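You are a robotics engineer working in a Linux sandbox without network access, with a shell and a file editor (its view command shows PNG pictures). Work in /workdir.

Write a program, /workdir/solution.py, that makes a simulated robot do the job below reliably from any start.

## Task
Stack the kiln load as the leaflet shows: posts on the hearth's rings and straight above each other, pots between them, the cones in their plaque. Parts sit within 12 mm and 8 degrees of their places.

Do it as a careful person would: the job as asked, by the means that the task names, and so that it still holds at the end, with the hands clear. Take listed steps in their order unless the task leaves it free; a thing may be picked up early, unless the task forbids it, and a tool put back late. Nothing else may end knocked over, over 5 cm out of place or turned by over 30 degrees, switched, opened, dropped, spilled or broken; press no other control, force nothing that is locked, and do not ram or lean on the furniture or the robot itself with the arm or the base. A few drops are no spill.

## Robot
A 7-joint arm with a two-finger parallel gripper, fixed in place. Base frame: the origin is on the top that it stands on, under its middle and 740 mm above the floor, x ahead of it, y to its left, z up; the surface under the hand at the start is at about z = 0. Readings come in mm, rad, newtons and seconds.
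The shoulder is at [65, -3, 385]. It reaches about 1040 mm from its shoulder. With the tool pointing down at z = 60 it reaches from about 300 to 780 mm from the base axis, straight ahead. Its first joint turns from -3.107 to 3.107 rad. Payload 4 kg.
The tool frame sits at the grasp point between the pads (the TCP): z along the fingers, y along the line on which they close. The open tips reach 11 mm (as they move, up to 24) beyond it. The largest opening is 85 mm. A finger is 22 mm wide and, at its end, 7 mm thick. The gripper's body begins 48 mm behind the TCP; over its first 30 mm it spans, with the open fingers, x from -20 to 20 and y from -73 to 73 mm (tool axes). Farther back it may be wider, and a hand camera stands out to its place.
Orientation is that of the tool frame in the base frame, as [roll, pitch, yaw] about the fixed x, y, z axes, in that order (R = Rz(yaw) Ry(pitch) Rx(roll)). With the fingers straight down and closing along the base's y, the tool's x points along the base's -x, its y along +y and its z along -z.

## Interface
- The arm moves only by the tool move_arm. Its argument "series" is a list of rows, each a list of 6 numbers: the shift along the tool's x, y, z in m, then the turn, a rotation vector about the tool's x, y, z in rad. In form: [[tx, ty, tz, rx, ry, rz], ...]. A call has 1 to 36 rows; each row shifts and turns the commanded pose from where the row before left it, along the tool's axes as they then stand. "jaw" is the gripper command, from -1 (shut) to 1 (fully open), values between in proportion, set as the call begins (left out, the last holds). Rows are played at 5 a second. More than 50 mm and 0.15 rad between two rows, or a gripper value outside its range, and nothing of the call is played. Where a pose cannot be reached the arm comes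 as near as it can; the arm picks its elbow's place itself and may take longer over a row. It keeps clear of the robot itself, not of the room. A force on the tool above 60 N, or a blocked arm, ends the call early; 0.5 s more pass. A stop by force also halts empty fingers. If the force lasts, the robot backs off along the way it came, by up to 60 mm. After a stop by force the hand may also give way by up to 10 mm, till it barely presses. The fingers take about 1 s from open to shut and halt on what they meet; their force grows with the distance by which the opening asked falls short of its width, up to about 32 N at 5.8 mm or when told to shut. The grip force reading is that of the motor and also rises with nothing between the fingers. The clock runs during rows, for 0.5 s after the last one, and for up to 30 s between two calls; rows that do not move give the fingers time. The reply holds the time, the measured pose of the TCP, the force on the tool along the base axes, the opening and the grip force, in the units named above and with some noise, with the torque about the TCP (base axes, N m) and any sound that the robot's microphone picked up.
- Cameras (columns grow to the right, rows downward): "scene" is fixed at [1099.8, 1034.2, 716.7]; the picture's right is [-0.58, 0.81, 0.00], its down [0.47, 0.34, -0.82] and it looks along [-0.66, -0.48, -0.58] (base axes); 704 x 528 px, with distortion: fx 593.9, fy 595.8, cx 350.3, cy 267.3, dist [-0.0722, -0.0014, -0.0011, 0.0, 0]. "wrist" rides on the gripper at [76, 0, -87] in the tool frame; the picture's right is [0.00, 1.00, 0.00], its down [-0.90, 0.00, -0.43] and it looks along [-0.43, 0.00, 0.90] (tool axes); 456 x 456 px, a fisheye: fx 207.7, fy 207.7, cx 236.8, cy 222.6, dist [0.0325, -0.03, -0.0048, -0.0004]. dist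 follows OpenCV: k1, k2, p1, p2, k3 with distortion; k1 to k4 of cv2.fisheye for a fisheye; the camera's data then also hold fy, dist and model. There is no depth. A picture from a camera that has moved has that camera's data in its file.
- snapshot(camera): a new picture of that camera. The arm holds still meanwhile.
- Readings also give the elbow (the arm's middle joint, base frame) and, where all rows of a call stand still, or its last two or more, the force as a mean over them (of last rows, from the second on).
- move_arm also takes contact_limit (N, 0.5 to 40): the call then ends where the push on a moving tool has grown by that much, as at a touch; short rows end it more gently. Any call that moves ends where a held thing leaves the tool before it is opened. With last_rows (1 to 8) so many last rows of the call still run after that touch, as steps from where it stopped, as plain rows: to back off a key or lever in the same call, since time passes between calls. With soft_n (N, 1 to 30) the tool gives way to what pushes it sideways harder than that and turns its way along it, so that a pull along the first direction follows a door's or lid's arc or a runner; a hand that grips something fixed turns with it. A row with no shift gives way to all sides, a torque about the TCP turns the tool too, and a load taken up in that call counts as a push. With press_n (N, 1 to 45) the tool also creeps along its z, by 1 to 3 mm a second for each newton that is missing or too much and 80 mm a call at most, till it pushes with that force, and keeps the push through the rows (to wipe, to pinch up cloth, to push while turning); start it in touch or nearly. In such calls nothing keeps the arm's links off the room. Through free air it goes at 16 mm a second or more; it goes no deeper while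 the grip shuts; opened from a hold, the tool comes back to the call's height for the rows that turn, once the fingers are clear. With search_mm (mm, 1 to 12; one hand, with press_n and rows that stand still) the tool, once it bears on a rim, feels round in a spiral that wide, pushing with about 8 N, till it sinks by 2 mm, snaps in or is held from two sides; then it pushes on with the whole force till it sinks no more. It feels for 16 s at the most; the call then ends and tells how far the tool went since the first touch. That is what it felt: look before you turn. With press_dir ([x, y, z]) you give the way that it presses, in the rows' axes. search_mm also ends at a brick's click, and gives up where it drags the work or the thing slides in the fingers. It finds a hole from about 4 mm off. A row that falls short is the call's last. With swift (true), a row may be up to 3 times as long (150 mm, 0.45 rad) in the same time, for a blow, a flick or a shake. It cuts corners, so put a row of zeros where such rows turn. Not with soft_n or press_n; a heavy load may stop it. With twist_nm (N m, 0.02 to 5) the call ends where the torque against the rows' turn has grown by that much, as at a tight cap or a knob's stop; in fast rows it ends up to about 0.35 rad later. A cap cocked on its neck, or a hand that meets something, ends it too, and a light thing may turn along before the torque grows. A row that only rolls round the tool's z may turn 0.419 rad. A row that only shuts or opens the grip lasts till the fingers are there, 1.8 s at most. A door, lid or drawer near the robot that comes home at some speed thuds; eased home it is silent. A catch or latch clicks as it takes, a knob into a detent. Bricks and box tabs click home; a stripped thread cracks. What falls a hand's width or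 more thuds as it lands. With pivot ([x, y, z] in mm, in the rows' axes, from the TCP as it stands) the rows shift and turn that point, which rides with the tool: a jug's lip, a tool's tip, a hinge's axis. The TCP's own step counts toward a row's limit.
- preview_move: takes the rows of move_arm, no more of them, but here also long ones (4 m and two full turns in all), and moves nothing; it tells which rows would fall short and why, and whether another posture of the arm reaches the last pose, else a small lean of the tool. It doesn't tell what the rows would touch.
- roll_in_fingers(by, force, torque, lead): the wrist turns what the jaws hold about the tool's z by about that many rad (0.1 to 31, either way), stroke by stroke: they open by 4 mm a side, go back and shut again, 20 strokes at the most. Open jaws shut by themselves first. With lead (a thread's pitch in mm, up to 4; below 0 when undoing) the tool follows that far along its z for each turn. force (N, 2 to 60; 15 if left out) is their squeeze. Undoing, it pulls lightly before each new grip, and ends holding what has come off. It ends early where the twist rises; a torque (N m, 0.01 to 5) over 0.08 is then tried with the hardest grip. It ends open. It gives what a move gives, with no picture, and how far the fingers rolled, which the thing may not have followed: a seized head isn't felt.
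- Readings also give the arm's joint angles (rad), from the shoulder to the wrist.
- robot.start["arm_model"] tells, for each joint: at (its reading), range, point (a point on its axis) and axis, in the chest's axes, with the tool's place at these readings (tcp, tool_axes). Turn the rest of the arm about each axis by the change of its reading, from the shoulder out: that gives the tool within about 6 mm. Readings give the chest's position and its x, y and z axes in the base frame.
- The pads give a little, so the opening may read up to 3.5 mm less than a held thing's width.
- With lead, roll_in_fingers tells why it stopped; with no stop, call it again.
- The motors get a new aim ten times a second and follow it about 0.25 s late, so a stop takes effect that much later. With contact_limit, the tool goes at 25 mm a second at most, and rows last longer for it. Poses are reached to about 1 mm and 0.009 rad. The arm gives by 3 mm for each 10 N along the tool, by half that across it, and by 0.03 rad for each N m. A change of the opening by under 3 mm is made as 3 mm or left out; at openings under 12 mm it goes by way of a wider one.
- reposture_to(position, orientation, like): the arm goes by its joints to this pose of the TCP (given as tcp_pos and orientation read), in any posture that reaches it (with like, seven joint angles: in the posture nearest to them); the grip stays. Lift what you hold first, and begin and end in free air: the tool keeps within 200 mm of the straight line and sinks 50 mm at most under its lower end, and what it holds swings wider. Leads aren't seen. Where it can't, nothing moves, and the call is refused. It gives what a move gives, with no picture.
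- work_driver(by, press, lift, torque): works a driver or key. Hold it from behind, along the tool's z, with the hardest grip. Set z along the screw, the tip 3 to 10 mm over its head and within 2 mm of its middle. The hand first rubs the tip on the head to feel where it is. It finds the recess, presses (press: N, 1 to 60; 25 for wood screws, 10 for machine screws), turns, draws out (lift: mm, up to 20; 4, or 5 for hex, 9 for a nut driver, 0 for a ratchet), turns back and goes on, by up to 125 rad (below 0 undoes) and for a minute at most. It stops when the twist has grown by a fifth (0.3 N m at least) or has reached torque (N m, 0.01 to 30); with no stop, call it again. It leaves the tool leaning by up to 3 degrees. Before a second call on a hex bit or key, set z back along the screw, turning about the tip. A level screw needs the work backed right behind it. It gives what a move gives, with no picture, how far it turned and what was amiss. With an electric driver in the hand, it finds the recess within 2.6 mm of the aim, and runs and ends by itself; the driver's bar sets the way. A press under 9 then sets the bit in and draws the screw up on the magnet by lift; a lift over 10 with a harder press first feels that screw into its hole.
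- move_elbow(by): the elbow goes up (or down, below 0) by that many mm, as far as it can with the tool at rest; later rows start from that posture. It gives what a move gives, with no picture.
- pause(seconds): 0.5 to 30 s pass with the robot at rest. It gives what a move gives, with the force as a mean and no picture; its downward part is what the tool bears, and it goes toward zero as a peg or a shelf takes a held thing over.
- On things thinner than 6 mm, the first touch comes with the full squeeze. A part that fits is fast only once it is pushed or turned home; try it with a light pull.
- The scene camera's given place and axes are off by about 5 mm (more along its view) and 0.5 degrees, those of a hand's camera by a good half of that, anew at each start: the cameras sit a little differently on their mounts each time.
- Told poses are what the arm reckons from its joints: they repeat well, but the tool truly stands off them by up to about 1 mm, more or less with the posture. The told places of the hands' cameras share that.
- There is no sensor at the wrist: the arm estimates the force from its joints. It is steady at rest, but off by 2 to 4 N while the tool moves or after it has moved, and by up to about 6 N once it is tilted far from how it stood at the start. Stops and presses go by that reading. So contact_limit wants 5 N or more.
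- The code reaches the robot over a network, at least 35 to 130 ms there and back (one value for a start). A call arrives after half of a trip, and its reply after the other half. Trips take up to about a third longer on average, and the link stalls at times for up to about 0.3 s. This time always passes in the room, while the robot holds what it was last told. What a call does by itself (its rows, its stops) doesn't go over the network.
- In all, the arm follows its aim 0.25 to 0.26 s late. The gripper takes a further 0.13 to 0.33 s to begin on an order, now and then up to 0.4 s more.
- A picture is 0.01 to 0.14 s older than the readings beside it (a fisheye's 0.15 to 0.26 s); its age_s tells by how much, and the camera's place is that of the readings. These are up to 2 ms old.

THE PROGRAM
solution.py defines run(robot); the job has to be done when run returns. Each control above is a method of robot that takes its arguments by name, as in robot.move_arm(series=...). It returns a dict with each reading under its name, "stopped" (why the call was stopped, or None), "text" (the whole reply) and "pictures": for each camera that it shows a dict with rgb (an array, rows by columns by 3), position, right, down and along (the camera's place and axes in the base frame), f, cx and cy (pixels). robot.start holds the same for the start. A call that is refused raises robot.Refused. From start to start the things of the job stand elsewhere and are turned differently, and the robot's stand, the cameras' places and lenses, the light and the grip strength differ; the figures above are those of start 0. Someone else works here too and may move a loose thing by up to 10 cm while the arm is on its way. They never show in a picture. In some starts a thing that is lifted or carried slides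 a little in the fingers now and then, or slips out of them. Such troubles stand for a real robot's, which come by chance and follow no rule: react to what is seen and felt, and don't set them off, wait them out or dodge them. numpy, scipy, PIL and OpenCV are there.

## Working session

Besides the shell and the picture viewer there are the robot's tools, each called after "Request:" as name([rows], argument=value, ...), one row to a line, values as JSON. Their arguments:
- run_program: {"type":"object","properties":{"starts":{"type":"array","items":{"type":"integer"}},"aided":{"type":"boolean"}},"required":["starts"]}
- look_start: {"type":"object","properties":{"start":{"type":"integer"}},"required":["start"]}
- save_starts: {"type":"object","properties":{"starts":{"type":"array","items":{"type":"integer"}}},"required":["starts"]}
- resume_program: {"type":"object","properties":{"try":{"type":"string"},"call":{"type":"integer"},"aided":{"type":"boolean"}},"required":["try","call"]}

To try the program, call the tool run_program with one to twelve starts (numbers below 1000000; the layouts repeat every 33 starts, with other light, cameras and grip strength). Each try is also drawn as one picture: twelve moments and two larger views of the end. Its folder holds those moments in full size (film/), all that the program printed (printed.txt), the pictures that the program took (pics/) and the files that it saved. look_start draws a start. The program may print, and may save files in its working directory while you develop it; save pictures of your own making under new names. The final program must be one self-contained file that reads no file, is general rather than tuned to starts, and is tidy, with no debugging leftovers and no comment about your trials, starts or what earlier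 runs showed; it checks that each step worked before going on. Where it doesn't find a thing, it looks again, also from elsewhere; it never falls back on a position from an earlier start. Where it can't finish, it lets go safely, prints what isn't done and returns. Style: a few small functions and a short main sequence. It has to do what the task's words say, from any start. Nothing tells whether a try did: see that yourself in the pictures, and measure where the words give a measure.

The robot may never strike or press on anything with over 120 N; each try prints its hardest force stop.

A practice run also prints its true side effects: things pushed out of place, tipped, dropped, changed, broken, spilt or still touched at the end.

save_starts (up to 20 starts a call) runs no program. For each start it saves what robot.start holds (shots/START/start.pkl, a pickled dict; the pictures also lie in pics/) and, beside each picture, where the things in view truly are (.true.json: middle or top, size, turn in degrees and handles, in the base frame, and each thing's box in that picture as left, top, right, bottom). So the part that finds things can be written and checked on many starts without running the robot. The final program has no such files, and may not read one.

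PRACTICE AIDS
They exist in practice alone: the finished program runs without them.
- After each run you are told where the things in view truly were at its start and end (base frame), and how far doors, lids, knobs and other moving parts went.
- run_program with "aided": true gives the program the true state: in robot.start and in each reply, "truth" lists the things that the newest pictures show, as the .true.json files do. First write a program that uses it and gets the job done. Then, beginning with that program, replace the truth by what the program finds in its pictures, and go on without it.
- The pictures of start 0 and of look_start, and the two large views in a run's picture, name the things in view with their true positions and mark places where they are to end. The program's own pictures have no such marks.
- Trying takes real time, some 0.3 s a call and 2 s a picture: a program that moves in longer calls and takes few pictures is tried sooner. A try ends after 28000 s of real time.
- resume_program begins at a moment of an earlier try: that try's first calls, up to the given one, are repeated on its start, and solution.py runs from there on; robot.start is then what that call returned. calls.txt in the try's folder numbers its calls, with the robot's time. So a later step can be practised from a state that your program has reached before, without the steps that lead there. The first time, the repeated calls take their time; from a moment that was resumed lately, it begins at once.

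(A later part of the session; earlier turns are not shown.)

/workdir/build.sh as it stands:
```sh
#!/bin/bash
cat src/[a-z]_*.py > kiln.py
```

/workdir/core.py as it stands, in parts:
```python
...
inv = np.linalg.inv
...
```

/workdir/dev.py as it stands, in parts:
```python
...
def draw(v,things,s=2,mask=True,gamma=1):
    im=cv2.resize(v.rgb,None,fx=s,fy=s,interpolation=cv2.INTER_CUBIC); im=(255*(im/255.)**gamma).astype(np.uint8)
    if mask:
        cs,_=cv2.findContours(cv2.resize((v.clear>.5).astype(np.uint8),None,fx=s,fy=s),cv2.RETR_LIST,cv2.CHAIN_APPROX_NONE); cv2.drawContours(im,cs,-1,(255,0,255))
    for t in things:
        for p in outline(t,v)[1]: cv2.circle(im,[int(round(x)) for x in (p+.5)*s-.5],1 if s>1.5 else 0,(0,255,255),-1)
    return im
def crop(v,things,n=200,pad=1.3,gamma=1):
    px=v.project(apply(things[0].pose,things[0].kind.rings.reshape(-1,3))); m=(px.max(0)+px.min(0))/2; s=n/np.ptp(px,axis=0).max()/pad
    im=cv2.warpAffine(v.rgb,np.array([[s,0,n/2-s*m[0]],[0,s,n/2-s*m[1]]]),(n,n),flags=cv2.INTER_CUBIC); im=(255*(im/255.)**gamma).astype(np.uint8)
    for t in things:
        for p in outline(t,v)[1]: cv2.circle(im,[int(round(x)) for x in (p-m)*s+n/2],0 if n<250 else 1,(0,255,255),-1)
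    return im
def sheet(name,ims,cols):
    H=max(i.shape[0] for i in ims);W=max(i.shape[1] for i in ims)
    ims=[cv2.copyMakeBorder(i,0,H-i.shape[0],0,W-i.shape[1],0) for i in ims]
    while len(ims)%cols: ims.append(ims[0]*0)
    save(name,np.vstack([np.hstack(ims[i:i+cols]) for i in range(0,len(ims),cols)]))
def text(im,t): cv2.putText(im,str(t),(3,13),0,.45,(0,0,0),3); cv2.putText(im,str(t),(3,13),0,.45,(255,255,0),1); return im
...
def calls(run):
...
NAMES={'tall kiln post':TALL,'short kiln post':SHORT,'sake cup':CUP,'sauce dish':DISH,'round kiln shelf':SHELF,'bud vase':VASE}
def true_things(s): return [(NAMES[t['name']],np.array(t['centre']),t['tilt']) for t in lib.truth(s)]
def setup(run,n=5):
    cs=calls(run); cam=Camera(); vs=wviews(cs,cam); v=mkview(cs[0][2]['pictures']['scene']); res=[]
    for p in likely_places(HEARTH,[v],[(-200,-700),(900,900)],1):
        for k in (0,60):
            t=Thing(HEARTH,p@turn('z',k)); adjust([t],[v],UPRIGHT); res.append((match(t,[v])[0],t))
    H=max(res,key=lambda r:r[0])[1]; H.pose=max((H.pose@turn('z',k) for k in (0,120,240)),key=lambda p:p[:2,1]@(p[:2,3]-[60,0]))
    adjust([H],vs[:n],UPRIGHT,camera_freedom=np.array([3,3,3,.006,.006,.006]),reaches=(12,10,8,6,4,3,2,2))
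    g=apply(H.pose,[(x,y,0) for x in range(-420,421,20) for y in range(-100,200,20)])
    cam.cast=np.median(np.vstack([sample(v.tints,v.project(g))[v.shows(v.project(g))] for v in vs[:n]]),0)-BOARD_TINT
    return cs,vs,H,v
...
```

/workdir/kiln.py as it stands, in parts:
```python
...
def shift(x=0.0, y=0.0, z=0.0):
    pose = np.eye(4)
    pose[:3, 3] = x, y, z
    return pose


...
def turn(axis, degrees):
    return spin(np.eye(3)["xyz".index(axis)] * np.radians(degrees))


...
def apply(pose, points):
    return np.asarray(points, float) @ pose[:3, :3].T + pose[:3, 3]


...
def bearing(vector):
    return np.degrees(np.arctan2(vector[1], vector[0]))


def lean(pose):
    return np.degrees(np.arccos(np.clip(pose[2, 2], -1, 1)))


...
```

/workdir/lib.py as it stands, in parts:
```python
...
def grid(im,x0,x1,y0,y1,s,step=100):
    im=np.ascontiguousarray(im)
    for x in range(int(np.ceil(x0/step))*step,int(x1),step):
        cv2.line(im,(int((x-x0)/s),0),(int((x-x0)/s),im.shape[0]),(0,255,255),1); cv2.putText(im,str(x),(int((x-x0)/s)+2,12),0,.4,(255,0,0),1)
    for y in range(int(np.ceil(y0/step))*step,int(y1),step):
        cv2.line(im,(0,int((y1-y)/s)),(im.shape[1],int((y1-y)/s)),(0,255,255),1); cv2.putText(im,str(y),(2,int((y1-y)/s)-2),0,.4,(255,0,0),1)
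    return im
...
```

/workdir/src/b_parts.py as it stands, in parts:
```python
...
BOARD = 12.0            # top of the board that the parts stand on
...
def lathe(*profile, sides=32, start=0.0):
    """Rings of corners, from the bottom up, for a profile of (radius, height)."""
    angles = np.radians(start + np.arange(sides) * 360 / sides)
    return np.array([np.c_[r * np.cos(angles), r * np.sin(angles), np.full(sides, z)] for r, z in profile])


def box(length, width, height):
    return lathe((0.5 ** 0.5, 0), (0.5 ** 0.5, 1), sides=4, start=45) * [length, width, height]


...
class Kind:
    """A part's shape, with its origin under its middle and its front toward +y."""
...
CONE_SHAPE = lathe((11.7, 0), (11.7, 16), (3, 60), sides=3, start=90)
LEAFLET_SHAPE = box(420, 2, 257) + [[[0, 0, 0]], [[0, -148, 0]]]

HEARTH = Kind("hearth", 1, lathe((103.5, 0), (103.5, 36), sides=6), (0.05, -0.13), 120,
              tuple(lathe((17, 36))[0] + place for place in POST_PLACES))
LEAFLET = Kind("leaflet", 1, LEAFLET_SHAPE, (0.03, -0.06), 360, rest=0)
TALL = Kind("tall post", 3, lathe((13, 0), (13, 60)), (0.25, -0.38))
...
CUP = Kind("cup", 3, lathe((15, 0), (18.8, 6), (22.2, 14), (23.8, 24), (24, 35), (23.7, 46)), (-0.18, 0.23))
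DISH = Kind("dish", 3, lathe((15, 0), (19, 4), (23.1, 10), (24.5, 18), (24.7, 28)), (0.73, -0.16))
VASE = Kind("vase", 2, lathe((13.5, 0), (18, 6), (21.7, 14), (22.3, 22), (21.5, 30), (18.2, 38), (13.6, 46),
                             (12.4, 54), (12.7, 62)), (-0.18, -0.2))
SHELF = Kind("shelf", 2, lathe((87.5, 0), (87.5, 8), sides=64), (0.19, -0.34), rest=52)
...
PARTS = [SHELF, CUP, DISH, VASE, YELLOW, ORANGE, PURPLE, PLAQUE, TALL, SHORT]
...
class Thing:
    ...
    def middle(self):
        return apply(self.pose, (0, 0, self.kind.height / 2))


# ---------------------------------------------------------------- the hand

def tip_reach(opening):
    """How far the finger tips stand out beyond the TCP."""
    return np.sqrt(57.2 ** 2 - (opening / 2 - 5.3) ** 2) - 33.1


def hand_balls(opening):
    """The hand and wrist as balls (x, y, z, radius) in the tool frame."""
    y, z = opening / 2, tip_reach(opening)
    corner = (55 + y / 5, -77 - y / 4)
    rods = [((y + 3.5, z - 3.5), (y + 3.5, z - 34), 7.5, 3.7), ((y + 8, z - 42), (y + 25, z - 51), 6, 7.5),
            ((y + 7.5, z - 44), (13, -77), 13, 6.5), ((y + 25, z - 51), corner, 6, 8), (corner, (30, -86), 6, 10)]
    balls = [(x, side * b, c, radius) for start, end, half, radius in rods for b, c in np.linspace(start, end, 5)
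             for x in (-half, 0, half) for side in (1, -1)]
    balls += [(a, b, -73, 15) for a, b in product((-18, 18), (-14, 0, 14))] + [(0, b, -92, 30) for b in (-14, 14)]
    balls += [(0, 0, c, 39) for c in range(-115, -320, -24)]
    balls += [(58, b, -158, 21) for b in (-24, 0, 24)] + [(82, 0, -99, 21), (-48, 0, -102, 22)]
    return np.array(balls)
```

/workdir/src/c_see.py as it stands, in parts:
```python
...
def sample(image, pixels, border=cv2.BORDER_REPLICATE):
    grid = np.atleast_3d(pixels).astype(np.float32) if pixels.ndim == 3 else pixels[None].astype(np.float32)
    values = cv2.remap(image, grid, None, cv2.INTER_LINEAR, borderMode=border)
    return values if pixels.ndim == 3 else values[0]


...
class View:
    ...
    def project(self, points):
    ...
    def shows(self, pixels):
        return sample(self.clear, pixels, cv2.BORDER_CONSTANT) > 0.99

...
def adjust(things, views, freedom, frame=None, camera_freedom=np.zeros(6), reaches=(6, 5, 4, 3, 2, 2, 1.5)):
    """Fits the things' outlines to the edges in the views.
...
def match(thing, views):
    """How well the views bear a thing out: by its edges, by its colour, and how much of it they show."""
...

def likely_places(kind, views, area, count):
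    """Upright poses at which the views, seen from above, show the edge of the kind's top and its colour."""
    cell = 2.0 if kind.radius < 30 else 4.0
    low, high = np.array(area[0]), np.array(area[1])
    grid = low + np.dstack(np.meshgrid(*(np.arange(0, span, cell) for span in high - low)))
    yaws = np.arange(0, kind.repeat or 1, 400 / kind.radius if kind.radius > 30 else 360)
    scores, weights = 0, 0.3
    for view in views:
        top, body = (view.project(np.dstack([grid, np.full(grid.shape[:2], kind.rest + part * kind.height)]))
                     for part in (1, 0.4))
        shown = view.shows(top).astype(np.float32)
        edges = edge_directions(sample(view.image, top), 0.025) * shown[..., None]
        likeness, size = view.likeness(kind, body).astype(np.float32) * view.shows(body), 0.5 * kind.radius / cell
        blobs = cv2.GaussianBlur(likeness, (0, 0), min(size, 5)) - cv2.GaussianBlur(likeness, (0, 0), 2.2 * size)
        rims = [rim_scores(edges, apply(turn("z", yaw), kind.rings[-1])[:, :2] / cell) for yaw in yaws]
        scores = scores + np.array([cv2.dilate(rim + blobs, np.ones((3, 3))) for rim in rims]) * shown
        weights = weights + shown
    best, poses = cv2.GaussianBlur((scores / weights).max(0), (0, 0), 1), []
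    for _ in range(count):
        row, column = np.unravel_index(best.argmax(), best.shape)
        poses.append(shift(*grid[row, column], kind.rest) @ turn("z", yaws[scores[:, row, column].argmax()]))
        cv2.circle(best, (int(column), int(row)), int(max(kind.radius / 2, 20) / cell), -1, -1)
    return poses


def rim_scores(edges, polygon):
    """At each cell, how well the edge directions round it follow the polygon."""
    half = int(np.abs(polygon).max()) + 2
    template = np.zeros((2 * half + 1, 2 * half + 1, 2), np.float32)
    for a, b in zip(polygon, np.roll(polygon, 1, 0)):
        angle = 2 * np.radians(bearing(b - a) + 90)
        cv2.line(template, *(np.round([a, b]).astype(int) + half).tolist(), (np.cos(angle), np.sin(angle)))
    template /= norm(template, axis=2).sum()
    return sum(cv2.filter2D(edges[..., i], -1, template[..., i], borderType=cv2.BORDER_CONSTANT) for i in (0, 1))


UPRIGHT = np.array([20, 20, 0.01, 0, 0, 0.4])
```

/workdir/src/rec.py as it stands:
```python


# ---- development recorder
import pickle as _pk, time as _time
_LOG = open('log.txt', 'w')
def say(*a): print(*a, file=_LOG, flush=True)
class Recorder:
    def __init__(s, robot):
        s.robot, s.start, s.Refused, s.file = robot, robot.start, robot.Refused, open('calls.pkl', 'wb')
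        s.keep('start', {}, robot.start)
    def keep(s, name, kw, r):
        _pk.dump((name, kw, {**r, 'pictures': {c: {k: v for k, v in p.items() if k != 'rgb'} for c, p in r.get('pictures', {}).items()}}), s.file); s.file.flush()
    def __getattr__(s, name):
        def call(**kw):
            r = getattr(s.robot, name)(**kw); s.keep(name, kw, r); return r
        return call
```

View /workdir/tmp/a.png

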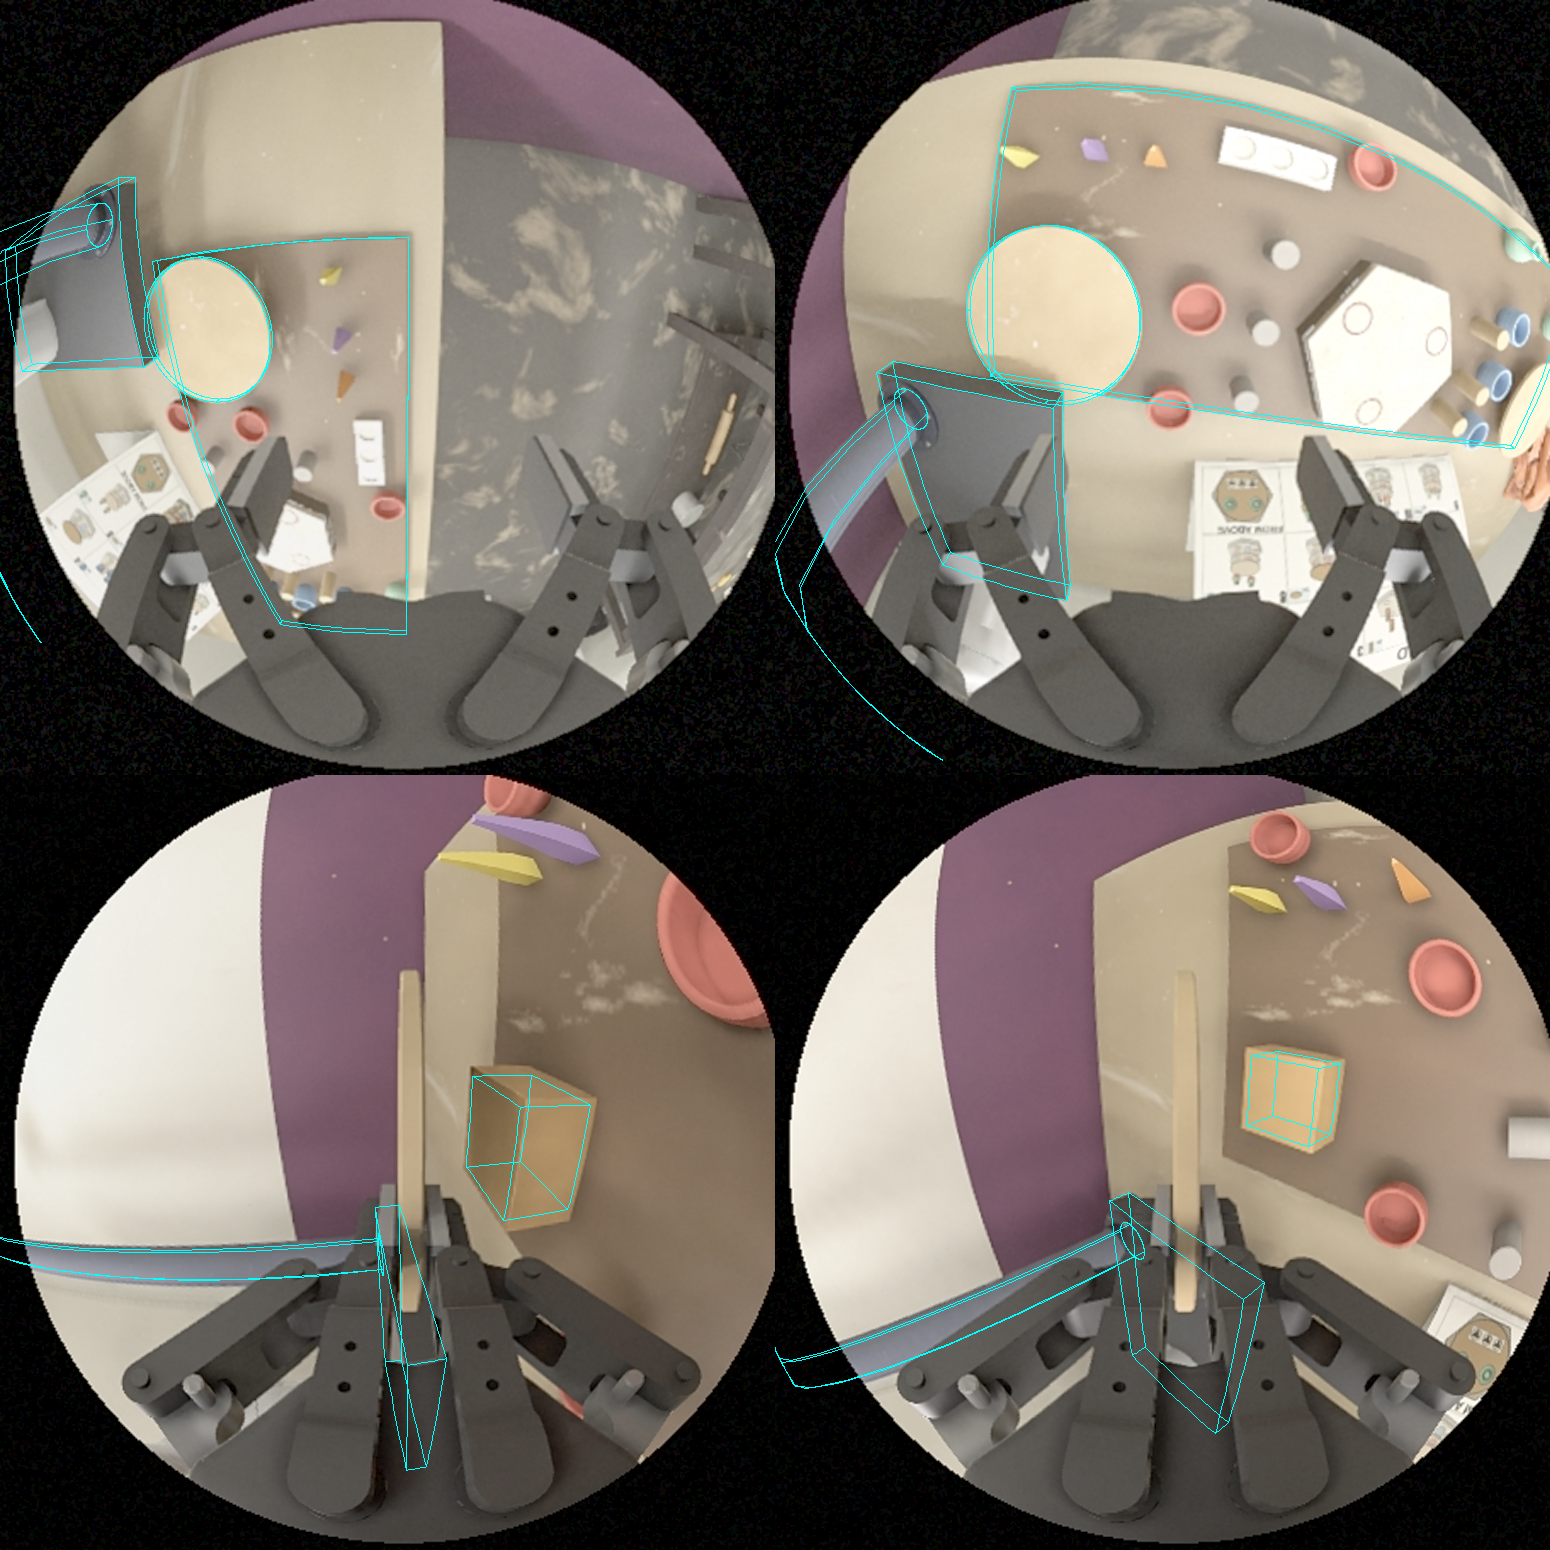

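```bash
cd /workdir
python3 - <<'EOF'
p='src/b_parts.py'; s=open(p).read()
s=s.replace("LEAFLET_SHAPE = box(420, 2, 257) + [[[0, 0, 0]], [[0, -148, 0]]]\n","")
s=s.replace('LEAFLET = Kind("leaflet", 1, LEAFLET_SHAPE, (0.03, -0.06), 360, rest=0)','LEAFLET = Kind("leaflet", 1, box(420, 2, 297), (0.03, -0.06))')
s=s.replace('''        return apply(self.pose, (0, 0, self.kind.height / 2))
''','''        return apply(self.pose, (0, 0, self.kind.height / 2))

    @property
    def corners(self):
        return apply(self.pose, self.kind.rings.reshape(-1, 3))

    def distance(self, points):
        """How far the points are outside the thing."""
        local, rings, half = apply(inv(self.pose), points), self.kind.rings, self.kind.height / 2
        if rings.shape[1] == 4:
            across = (np.abs(local[..., :2]) - rings[0, 0, :2]).max(-1)
        else:
            radius = np.interp(local[..., 2], rings[:, 0, 2], norm(rings[:, 0, :2], axis=1))
            across = np.hypot(local[..., 0], local[..., 1]) - radius
        along = np.abs(local[..., 2] - half) - half
        return np.hypot(np.maximum(across, 0), np.maximum(along, 0)) + np.minimum(np.maximum(across, along), 0)


def fixture(rings, pose):
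    return Thing(Kind("fixture", 1, rings, (0, 0)), pose)


ROBOT_STAND = [fixture(box(220, 354, 36), shift(13, 40, 65)), fixture(lathe((29, 0), (29, 1200)), shift(-50, 173, 0))]
''')
open(p,'w').write(s)
p='src/c_see.py'; s=open(p).read()
s=s.replace("rims = [rim_scores(edges, apply(turn(\"z\", yaw), kind.rings[-1])[:, :2] / cell) for yaw in yaws]","rims = [rim_scores(edges, apply(turn(\"z\", yaw), kind.rings[-1])[:, :2] / cell) for yaw in yaws]")
s=s.replace("    template /= norm(template, axis=2).sum()\n","    template /= max(norm(template, axis=2).sum(), 30)\n")
s=s.replace("def likely_places(kind, views, area, count):","def likely_places(kind, views, area, level, count):").replace("kind.rest + part","level + part").replace("shift(*grid[row, column], kind.rest)","shift(*grid[row, column], level)")
s=s[:s.index("UPRIGHT = ")]
s+='''def freedom(kind, rise=0.0, tilt=0.0):
    """How far a standing thing may shift and turn in a fit."""
    return np.array([20, 20, rise, tilt, tilt, 0.4 if kind.repeat or tilt else 0])


def quality(thing, views):
    edges, colour, shown = match(thing, views)
    return edges * min(1.0, colour / 0.4) * min(1.0, shown / 0.5)


def best_fit(kind, poses, views, free):
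    things = [Thing(kind, pose) for pose in poses]
    for thing in things:
        adjust([thing], views, free, reaches=(5, 4, 3, 2, 1.5))
    return max(things, key=lambda thing: quality(thing, views))


def fit_part(kind, pose, views):
    """The part near this upright pose: standing if the views bear that out, else leaning or lying."""
    standing = [pose @ turn("z", yaw) for yaw in range(0, 120 if kind.repeat == 120 else 1, 30)]
    thing = best_fit(kind, standing, views, freedom(kind, rise=6))
    edges, colour, _ = match(thing, views)
    if edges > 0.72 or colour < 0.4 or kind is SHELF:
        return thing
    tilts = (35, 100, 180) if kind in (CUP, DISH) else (95,)
    turns = [turn("z", yaw) @ turn("x", tilt) for tilt in tilts for yaw in range(0, 360, 45 if tilt < 180 else 360)]
    middle = shift(z=-kind.height / 2)
    fallen = [shift(*thing.middle[:2], pose[2, 3] - apply(each @ middle, kind.rings)[..., 2].min()) @ each @ middle
              for each in turns]
    other = best_fit(kind, fallen, views, freedom(kind, rise=6, tilt=0.4))
    if lean(other.pose) < 12 or quality(other, views) < quality(thing, views) + 0.08:
        return thing
    return other


def find_parts(kind, count, views, areas, known):
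    """Up to count parts of a kind in the (area, level)s, other than the things already known."""
    def is_new(thing):
        return all(other.distance(thing.middle) > 3 for other in known + found)

    found, candidates = [], []
    for area, level in areas:
        for pose in likely_places(kind, views, area, level, count + 6):
            guess = Thing(kind, pose)
            if is_new(guess) and match(guess, views)[1] > 0.2:
                candidates.append(fit_part(kind, pose, views))
            if sum(quality(thing, views) > 0.62 for thing in candidates) >= count + (kind.count > 1):
                break
    for thing in sorted(candidates, key=lambda thing: -quality(thing, views)):
        if len(found) < count and quality(thing, views) > 0.45 and is_new(thing):
            found.append(thing)
    return found


def find_hearth(view):
    places = likely_places(HEARTH, [view], [(-300, -900), (1000, 900)], BOARD, 3)
    hearth = best_fit(HEARTH, [pose @ turn("z", yaw) for pose in places for yaw in (0, 60)], [view], freedom(HEARTH))
    return hearth if match(hearth, [view])[0] > 0.55 else None


def find_leaflet(views, hearth):
    """The white sheet that leans behind the board, by its being bluer than the table round it."""
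    rim = np.array([(x, 0, 0) for x in range(-200, 201, 20)] + [(x, 0, z) for x in (-210, 210) for z in range(10, 290, 14)])
    inward = np.array([(-np.sign(x), 0, 0) if z else (0, 0, 1) for x, _, z in rim]) * 10
    stands = np.array([hearth.pose @ turn("z", yaw) @ turn("x", 30) for yaw in range(-36, 37, 4)])
    offsets = np.array([(x, y, -BOARD) for x in range(-450, 451, 15) for y in range(-330, -100, 10)])
    offsets = offsets @ hearth.pose[:3, :3].T
    scores = 0
    for view in views:
        inner, outer = (view.project((offsets[None, :, None] + np.array([apply(stand, points) for stand in stands])[:, None])
                                     .reshape(-1, len(rim), 3)) for points in (rim + inward, rim - inward))
        steps = sample(view.image[..., 2], inner) - sample(view.image[..., 2], outer)
        scores = scores + (np.clip(steps, -0.25, 0.25) * view.shows(inner) * view.shows(outer)).sum(1)
    best = zip(*np.divmod(np.argsort(-scores)[:8], len(offsets)))
    return best_fit(LEAFLET, [shift(*offsets[j]) @ stands[i] for i, j in best], views, np.array([20, 20, 0, 0, 0, 0.2]))

'''
open(p,'w').write(s)
p='dev.py'; s=open(p).read()
a=s.index("    for p in likely_places(HEARTH"); b=s.index("H.pose=max(")
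s=s[:a]+"    H=find_hearth(v); "+s[b:]
s=s.replace("UPRIGHT","freedom(HEARTH)")
open(p,'w').write(s)
EOF
./build.sh; cat > tmp/t3.py <<'EOF'
from dev import *
ims=[]
for s in (2,4,6,8,15,18):
    cs,vs,H,sv=setup(f'010_start{s}'); T=true_things(s); known=[H]; t0=time.time()
    L=find_leaflet(vs+[sv],H); print(s,'leaflet',(inv(H.pose)@L.pose)[:3,3],bearing((inv(H.pose)@L.pose)[:3,0]),np.array(match(L,vs+[sv])),f'{time.time()-t0:.1f}s')
    c=apply(H.pose,[(x,y,0) for x in (-500,500) for y in (-220,260)])[:,:2]; area=(c.min(0),c.max(0))
    for kind in PARTS:
        t0=time.time(); f=find_parts(kind,kind.count,vs,[(area,kind.rest)],known); known+=f; out=[]
        for t in f:
            d=[(norm(c-t.middle),tl) for k,c,tl in T if k is kind]
            out.append(f"{quality(t,vs):.2f}"+(f"*{min(d)[0]:.1f}" if d else f"({t.pose[0,3]:.0f},{t.pose[1,3]:.0f},{t.pose[2,3]:.1f},{bearing(t.pose[:3,0])%kind.repeat:.0f})")+(f" lean {lean(t.pose):.0f}/{min(d)[1] if d else 0}" if lean(t.pose)>1 or d and min(d)[1] else ''))
        print('  ',kind.name,*out,f'{time.time()-t0:.1f}s',end=';')
    adjust(known,vs,np.array([20,20,3,0,0,.2]),camera_freedom=np.array([3,3,3,.006,.006,.006]),reaches=(2,2,1.5,1.5))
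    print('\n    joint',np.array([min(norm(c-t.middle) for k,c,tl in T if k is t.kind) for t in known if t.kind in NAMES.values()]).round(1),'z',np.array([t.pose[2,3] for t in known]).round(1),vs[0].camera.offset[:3,3])
    ims.append(draw(sv,known+[L],.8,mask=False))
sheet('a',ims,3)
EOF
python3 tmp/t3.py
```

```text
2 leaflet [   9.92 -176.18  -12.  ] -6.413802643922436 [0.64 0.56 3.11] 4.2s
   shelf 0.95*2.1 0.89*1.3 0.5s;   cup 0.83*0.8 0.81*1.2 0.73*0.6 1.8s;   dish 0.84*3.8 0.65*5.1 lean 34/33 0.61*6.9 lean 0/39 1.6s;   vase 0.85*1.5 0.81*1.8 0.7s;   yellow cone 0.67(67,541,14.5,119) 0.6s;   orange cone 0.72(177,541,13.5,0) 0.3s;   purple cone 0.65(122,541,14.3,1) 0.5s;   plaque 0.79(287,565,13.4,180) 0.8s;   tall post 0.75*0.9 0.70*1.3 0.67*1.2 1.6s;   short post 0.85*1.2 0.81*1.3 0.76*1.1 0.5s;
    joint [1.6 0.5 0.7 0.9 0.8 3.  2.9 7.2 1.  0.9 0.8 0.8 0.8 1.  1.1 0.8] z [12.9 52.7 52.2 12.5 12.7 12.3  9.4 10.6 -0.  12.4 12.  14.4 13.3 14.  13.4 12.4 12.2 11.8 12.3 12.  11.8] [-1.87  0.87 -0.4 ]
4 leaflet [  32.06 -164.27  -12.  ] 7.0919947791920155 [0.75 0.51 2.73] 4.3s
   shelf 0.89*1.5 0.89*1.0 0.6s;   cup 0.83*0.5 0.82*1.1 0.74*0.8 1.4s;   dish 0.89*1.8 0.84*2.4 0.70*4.2 2.1s;   vase 0.81*4.5 0.72*1.6 0.6s;   yellow cone 0.65(48,434,11.8,35) 0.5s;   orange cone 0.73(176,440,11.8,120) 0.3s;   purple cone 0.66(121,440,11.7,5) 0.5s;   plaque 0.74(286,464,12.2,0) 0.8s;   tall post 0.84*1.0 0.73*0.7 0.71*1.0 1.5s;   short post 0.85*1.4 0.79*1.4 0.69*1.0 0.6s;
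    joint [1.1 1.1 0.3 0.6 0.6 1.4 1.7 4.  5.2 1.3 0.6 0.6 0.8 1.2 1.4 1. ] z [12.3 50.9 52.  12.  12.1 11.6 11.2 10.7  8.2 16.6 11.2 12.1 11.8 12.1 12.  12.1 12.  11.7 11.4 11.1 11.5] [-0.03  0.29 -1.83]
6 leaflet [  24.72 -192.83  -12.  ] 11.900950906620684 [0.63 0.65 2.93] 3.8s
   shelf 0.95*1.4 0.81*1.3 0.7s;   cup 0.83*1.5 0.79*0.8 0.69*0.6 2.6s;   dish 0.87*1.3 0.83*2.7 0.76*3.5 1.7s;   vase 0.75*1.1 0.65*4.6 0.8s;   yellow cone 0.70(67,541,14.1,2) 0.7s;   orange cone 0.68(176,541,12.3,117) 0.7s;   purple cone 0.73(127,551,12.9,62) 0.5s;   plaque 0.83(286,560,30.4,0) lean 141/0 1.4s;   tall post 0.81*0.8 0.79*0.8 0.73*1.1 2.2s;   short post 0.83*1.0 0.82*1.1 0.79*1.4 0.8s;
    joint [1.1 1.2 0.8 0.9 1.4 1.  1.7 2.8 1.2 5.  0.9 0.7 1.1 0.8 1.  1.1] z [13.2 52.6 52.6 11.7 12.2 12.6 12.6 11.8  9.2 12.3 15.5 14.1 12.9 13.1 30.  12.4 12.3 12.4 12.2 12.7 12.4] [ 1.06  2.57 -6.08]
8 leaflet [  13.88 -178.36  -12.  ] -3.4899941217274515 [0.57 0.58 3.01] 4.6s
   shelf 0.94*1.0 0.90*1.0 0.5s;   cup 0.83*1.5 0.79*1.0 0.78*0.4 1.9s;   dish 0.91*1.7 0.90*1.9 0.87*3.6 1.7s;   vase 0.81*1.6 0.77*1.8 0.6s;   yellow cone 0.70(67,539,13.6,1) 0.7s;   orange cone 0.78(167,534,12.7,83) 0.5s;   purple cone 0.65(121,539,13.1,115) 0.7s;   plaque 0.79(286,574,12.2,89) 1.0s;   tall post 0.82*1.1 0.78*0.8 0.74*1.1 1.4s;   short post 0.88*1.2 0.88*0.9 0.83*0.7 0.5s;
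    joint [0.9 0.8 1.1 0.7 0.5 1.  0.5 2.9 1.4 1.6 0.9 0.8 0.8 0.7 0.9 0.7] z [12.6 52.4 52.3 11.6 11.8 12.  11.5 11.6  9.2 11.9 11.1 13.7 12.8 12.8 12.8 12.  12.1 11.5 11.8 12.4 12.1] [ 2.75  1.33 -3.26]
15 leaflet [   3.01 -157.22  -12.  ] -0.9026179427950527 [0.56 0.71 3.34] 4.0s
   shelf 0.95*2.2 0.90*2.7 0.9s;   cup 0.85*2.8 0.84*2.7 0.73*2.8 2.9s;   dish 0.91*2.7 0.90*2.4 0.73*4.0 lean 164/0 2.1s;   vase 0.79*5.1 0.75*3.1 1.4s;   yellow cone 0.70(360,263,13.2,77) 1.1s;   orange cone 0.77(458,182,13.7,58) 0.9s;   purple cone 0.72(399,225,12.9,76) 0.9s;   plaque 0.85(528,121,27.7,135) lean 138/0 2.1s;   tall post 0.76*2.2 0.76*2.2 0.68*1.4 1.9s;   short post 0.87*2.1 0.87*2.0 0.81*1.8 1.1s;
    joint [1.5 2.2 2.6 2.1 1.9 2.3 2.2 4.3 6.3 2.8 2.1 2.1 0.9 2.  1.8 1.4] z [13.6 52.1 52.8 13.  12.6 11.8 12.7 12.9 40.9 17.4 13.1 13.8 14.3 13.3 28.8 12.9 13.  12.6 13.  12.9 12.6] [1.22 1.18 2.76]
18 leaflet [ -25.38 -192.67  -12.  ] 3.4133326376759934 [0.85 0.6  2.64] 4.7s
   shelf 0.92*1.5 0.86*0.9 1.0s;   cup 0.82*0.6 0.75*0.5 0.73*1.3 3.4s;   dish 0.88*1.5 0.84*4.5 0.64*5.4 lean 0/30 2.3s;   vase 0.79*0.6 0.72*3.7 0.7s;   yellow cone 0.68(66,541,12.1,119) 0.5s;   orange cone 0.71(176,541,12.3,0) 0.5s;   purple cone 0.67(121,541,12.2,1) 0.6s;   plaque 0.81(286,565,12.9,180) 1.0s;   tall post 0.80*0.4 0.66*0.5 0.65*0.2 2.3s;   short post 0.87*0.9 0.86*0.8 0.81*0.9 0.9s;
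    joint [1.1 1.3 1.  0.9 1.3 1.1 4.3 4.9 0.5 4.6 0.7 0.8 0.4 0.7 0.7 0.9] z [12.3 51.7 52.4 12.4 12.  12.  12.1  7.8  4.6 11.7 15.8 11.8 12.1 12.3 12.7 11.9 11.5 12.  12.  11.9 11.5] [ 4.58  1.17 -0.73]
```

```bash
cd /workdir; cat > tmp/t4.py <<'EOF'
from dev import *
ims=[]
for s,idx in ((2,0),(2,1),(18,0),(18,2),(4,3)):
    cs,vs,H,sv=setup(f'010_start{s}'); T=[t for t in true_things(s) if t[0] in (DISH,VASE)]; T.sort(key=lambda t:(t[0].name,-t[2])); k,c,tl=T[idx]
    t=Thing(k,shift(*c)@turn('x',-tl if c[1]>400 else tl)@shift(z=-k.height/2))
    for v in vs+[sv]: ims.append(text(crop(v,[t],250,1.5),f'{s} {c} {tl}'))
sheet('a',ims,6)
EOF
python3 tmp/t4.py
```

```text
(no output)
```

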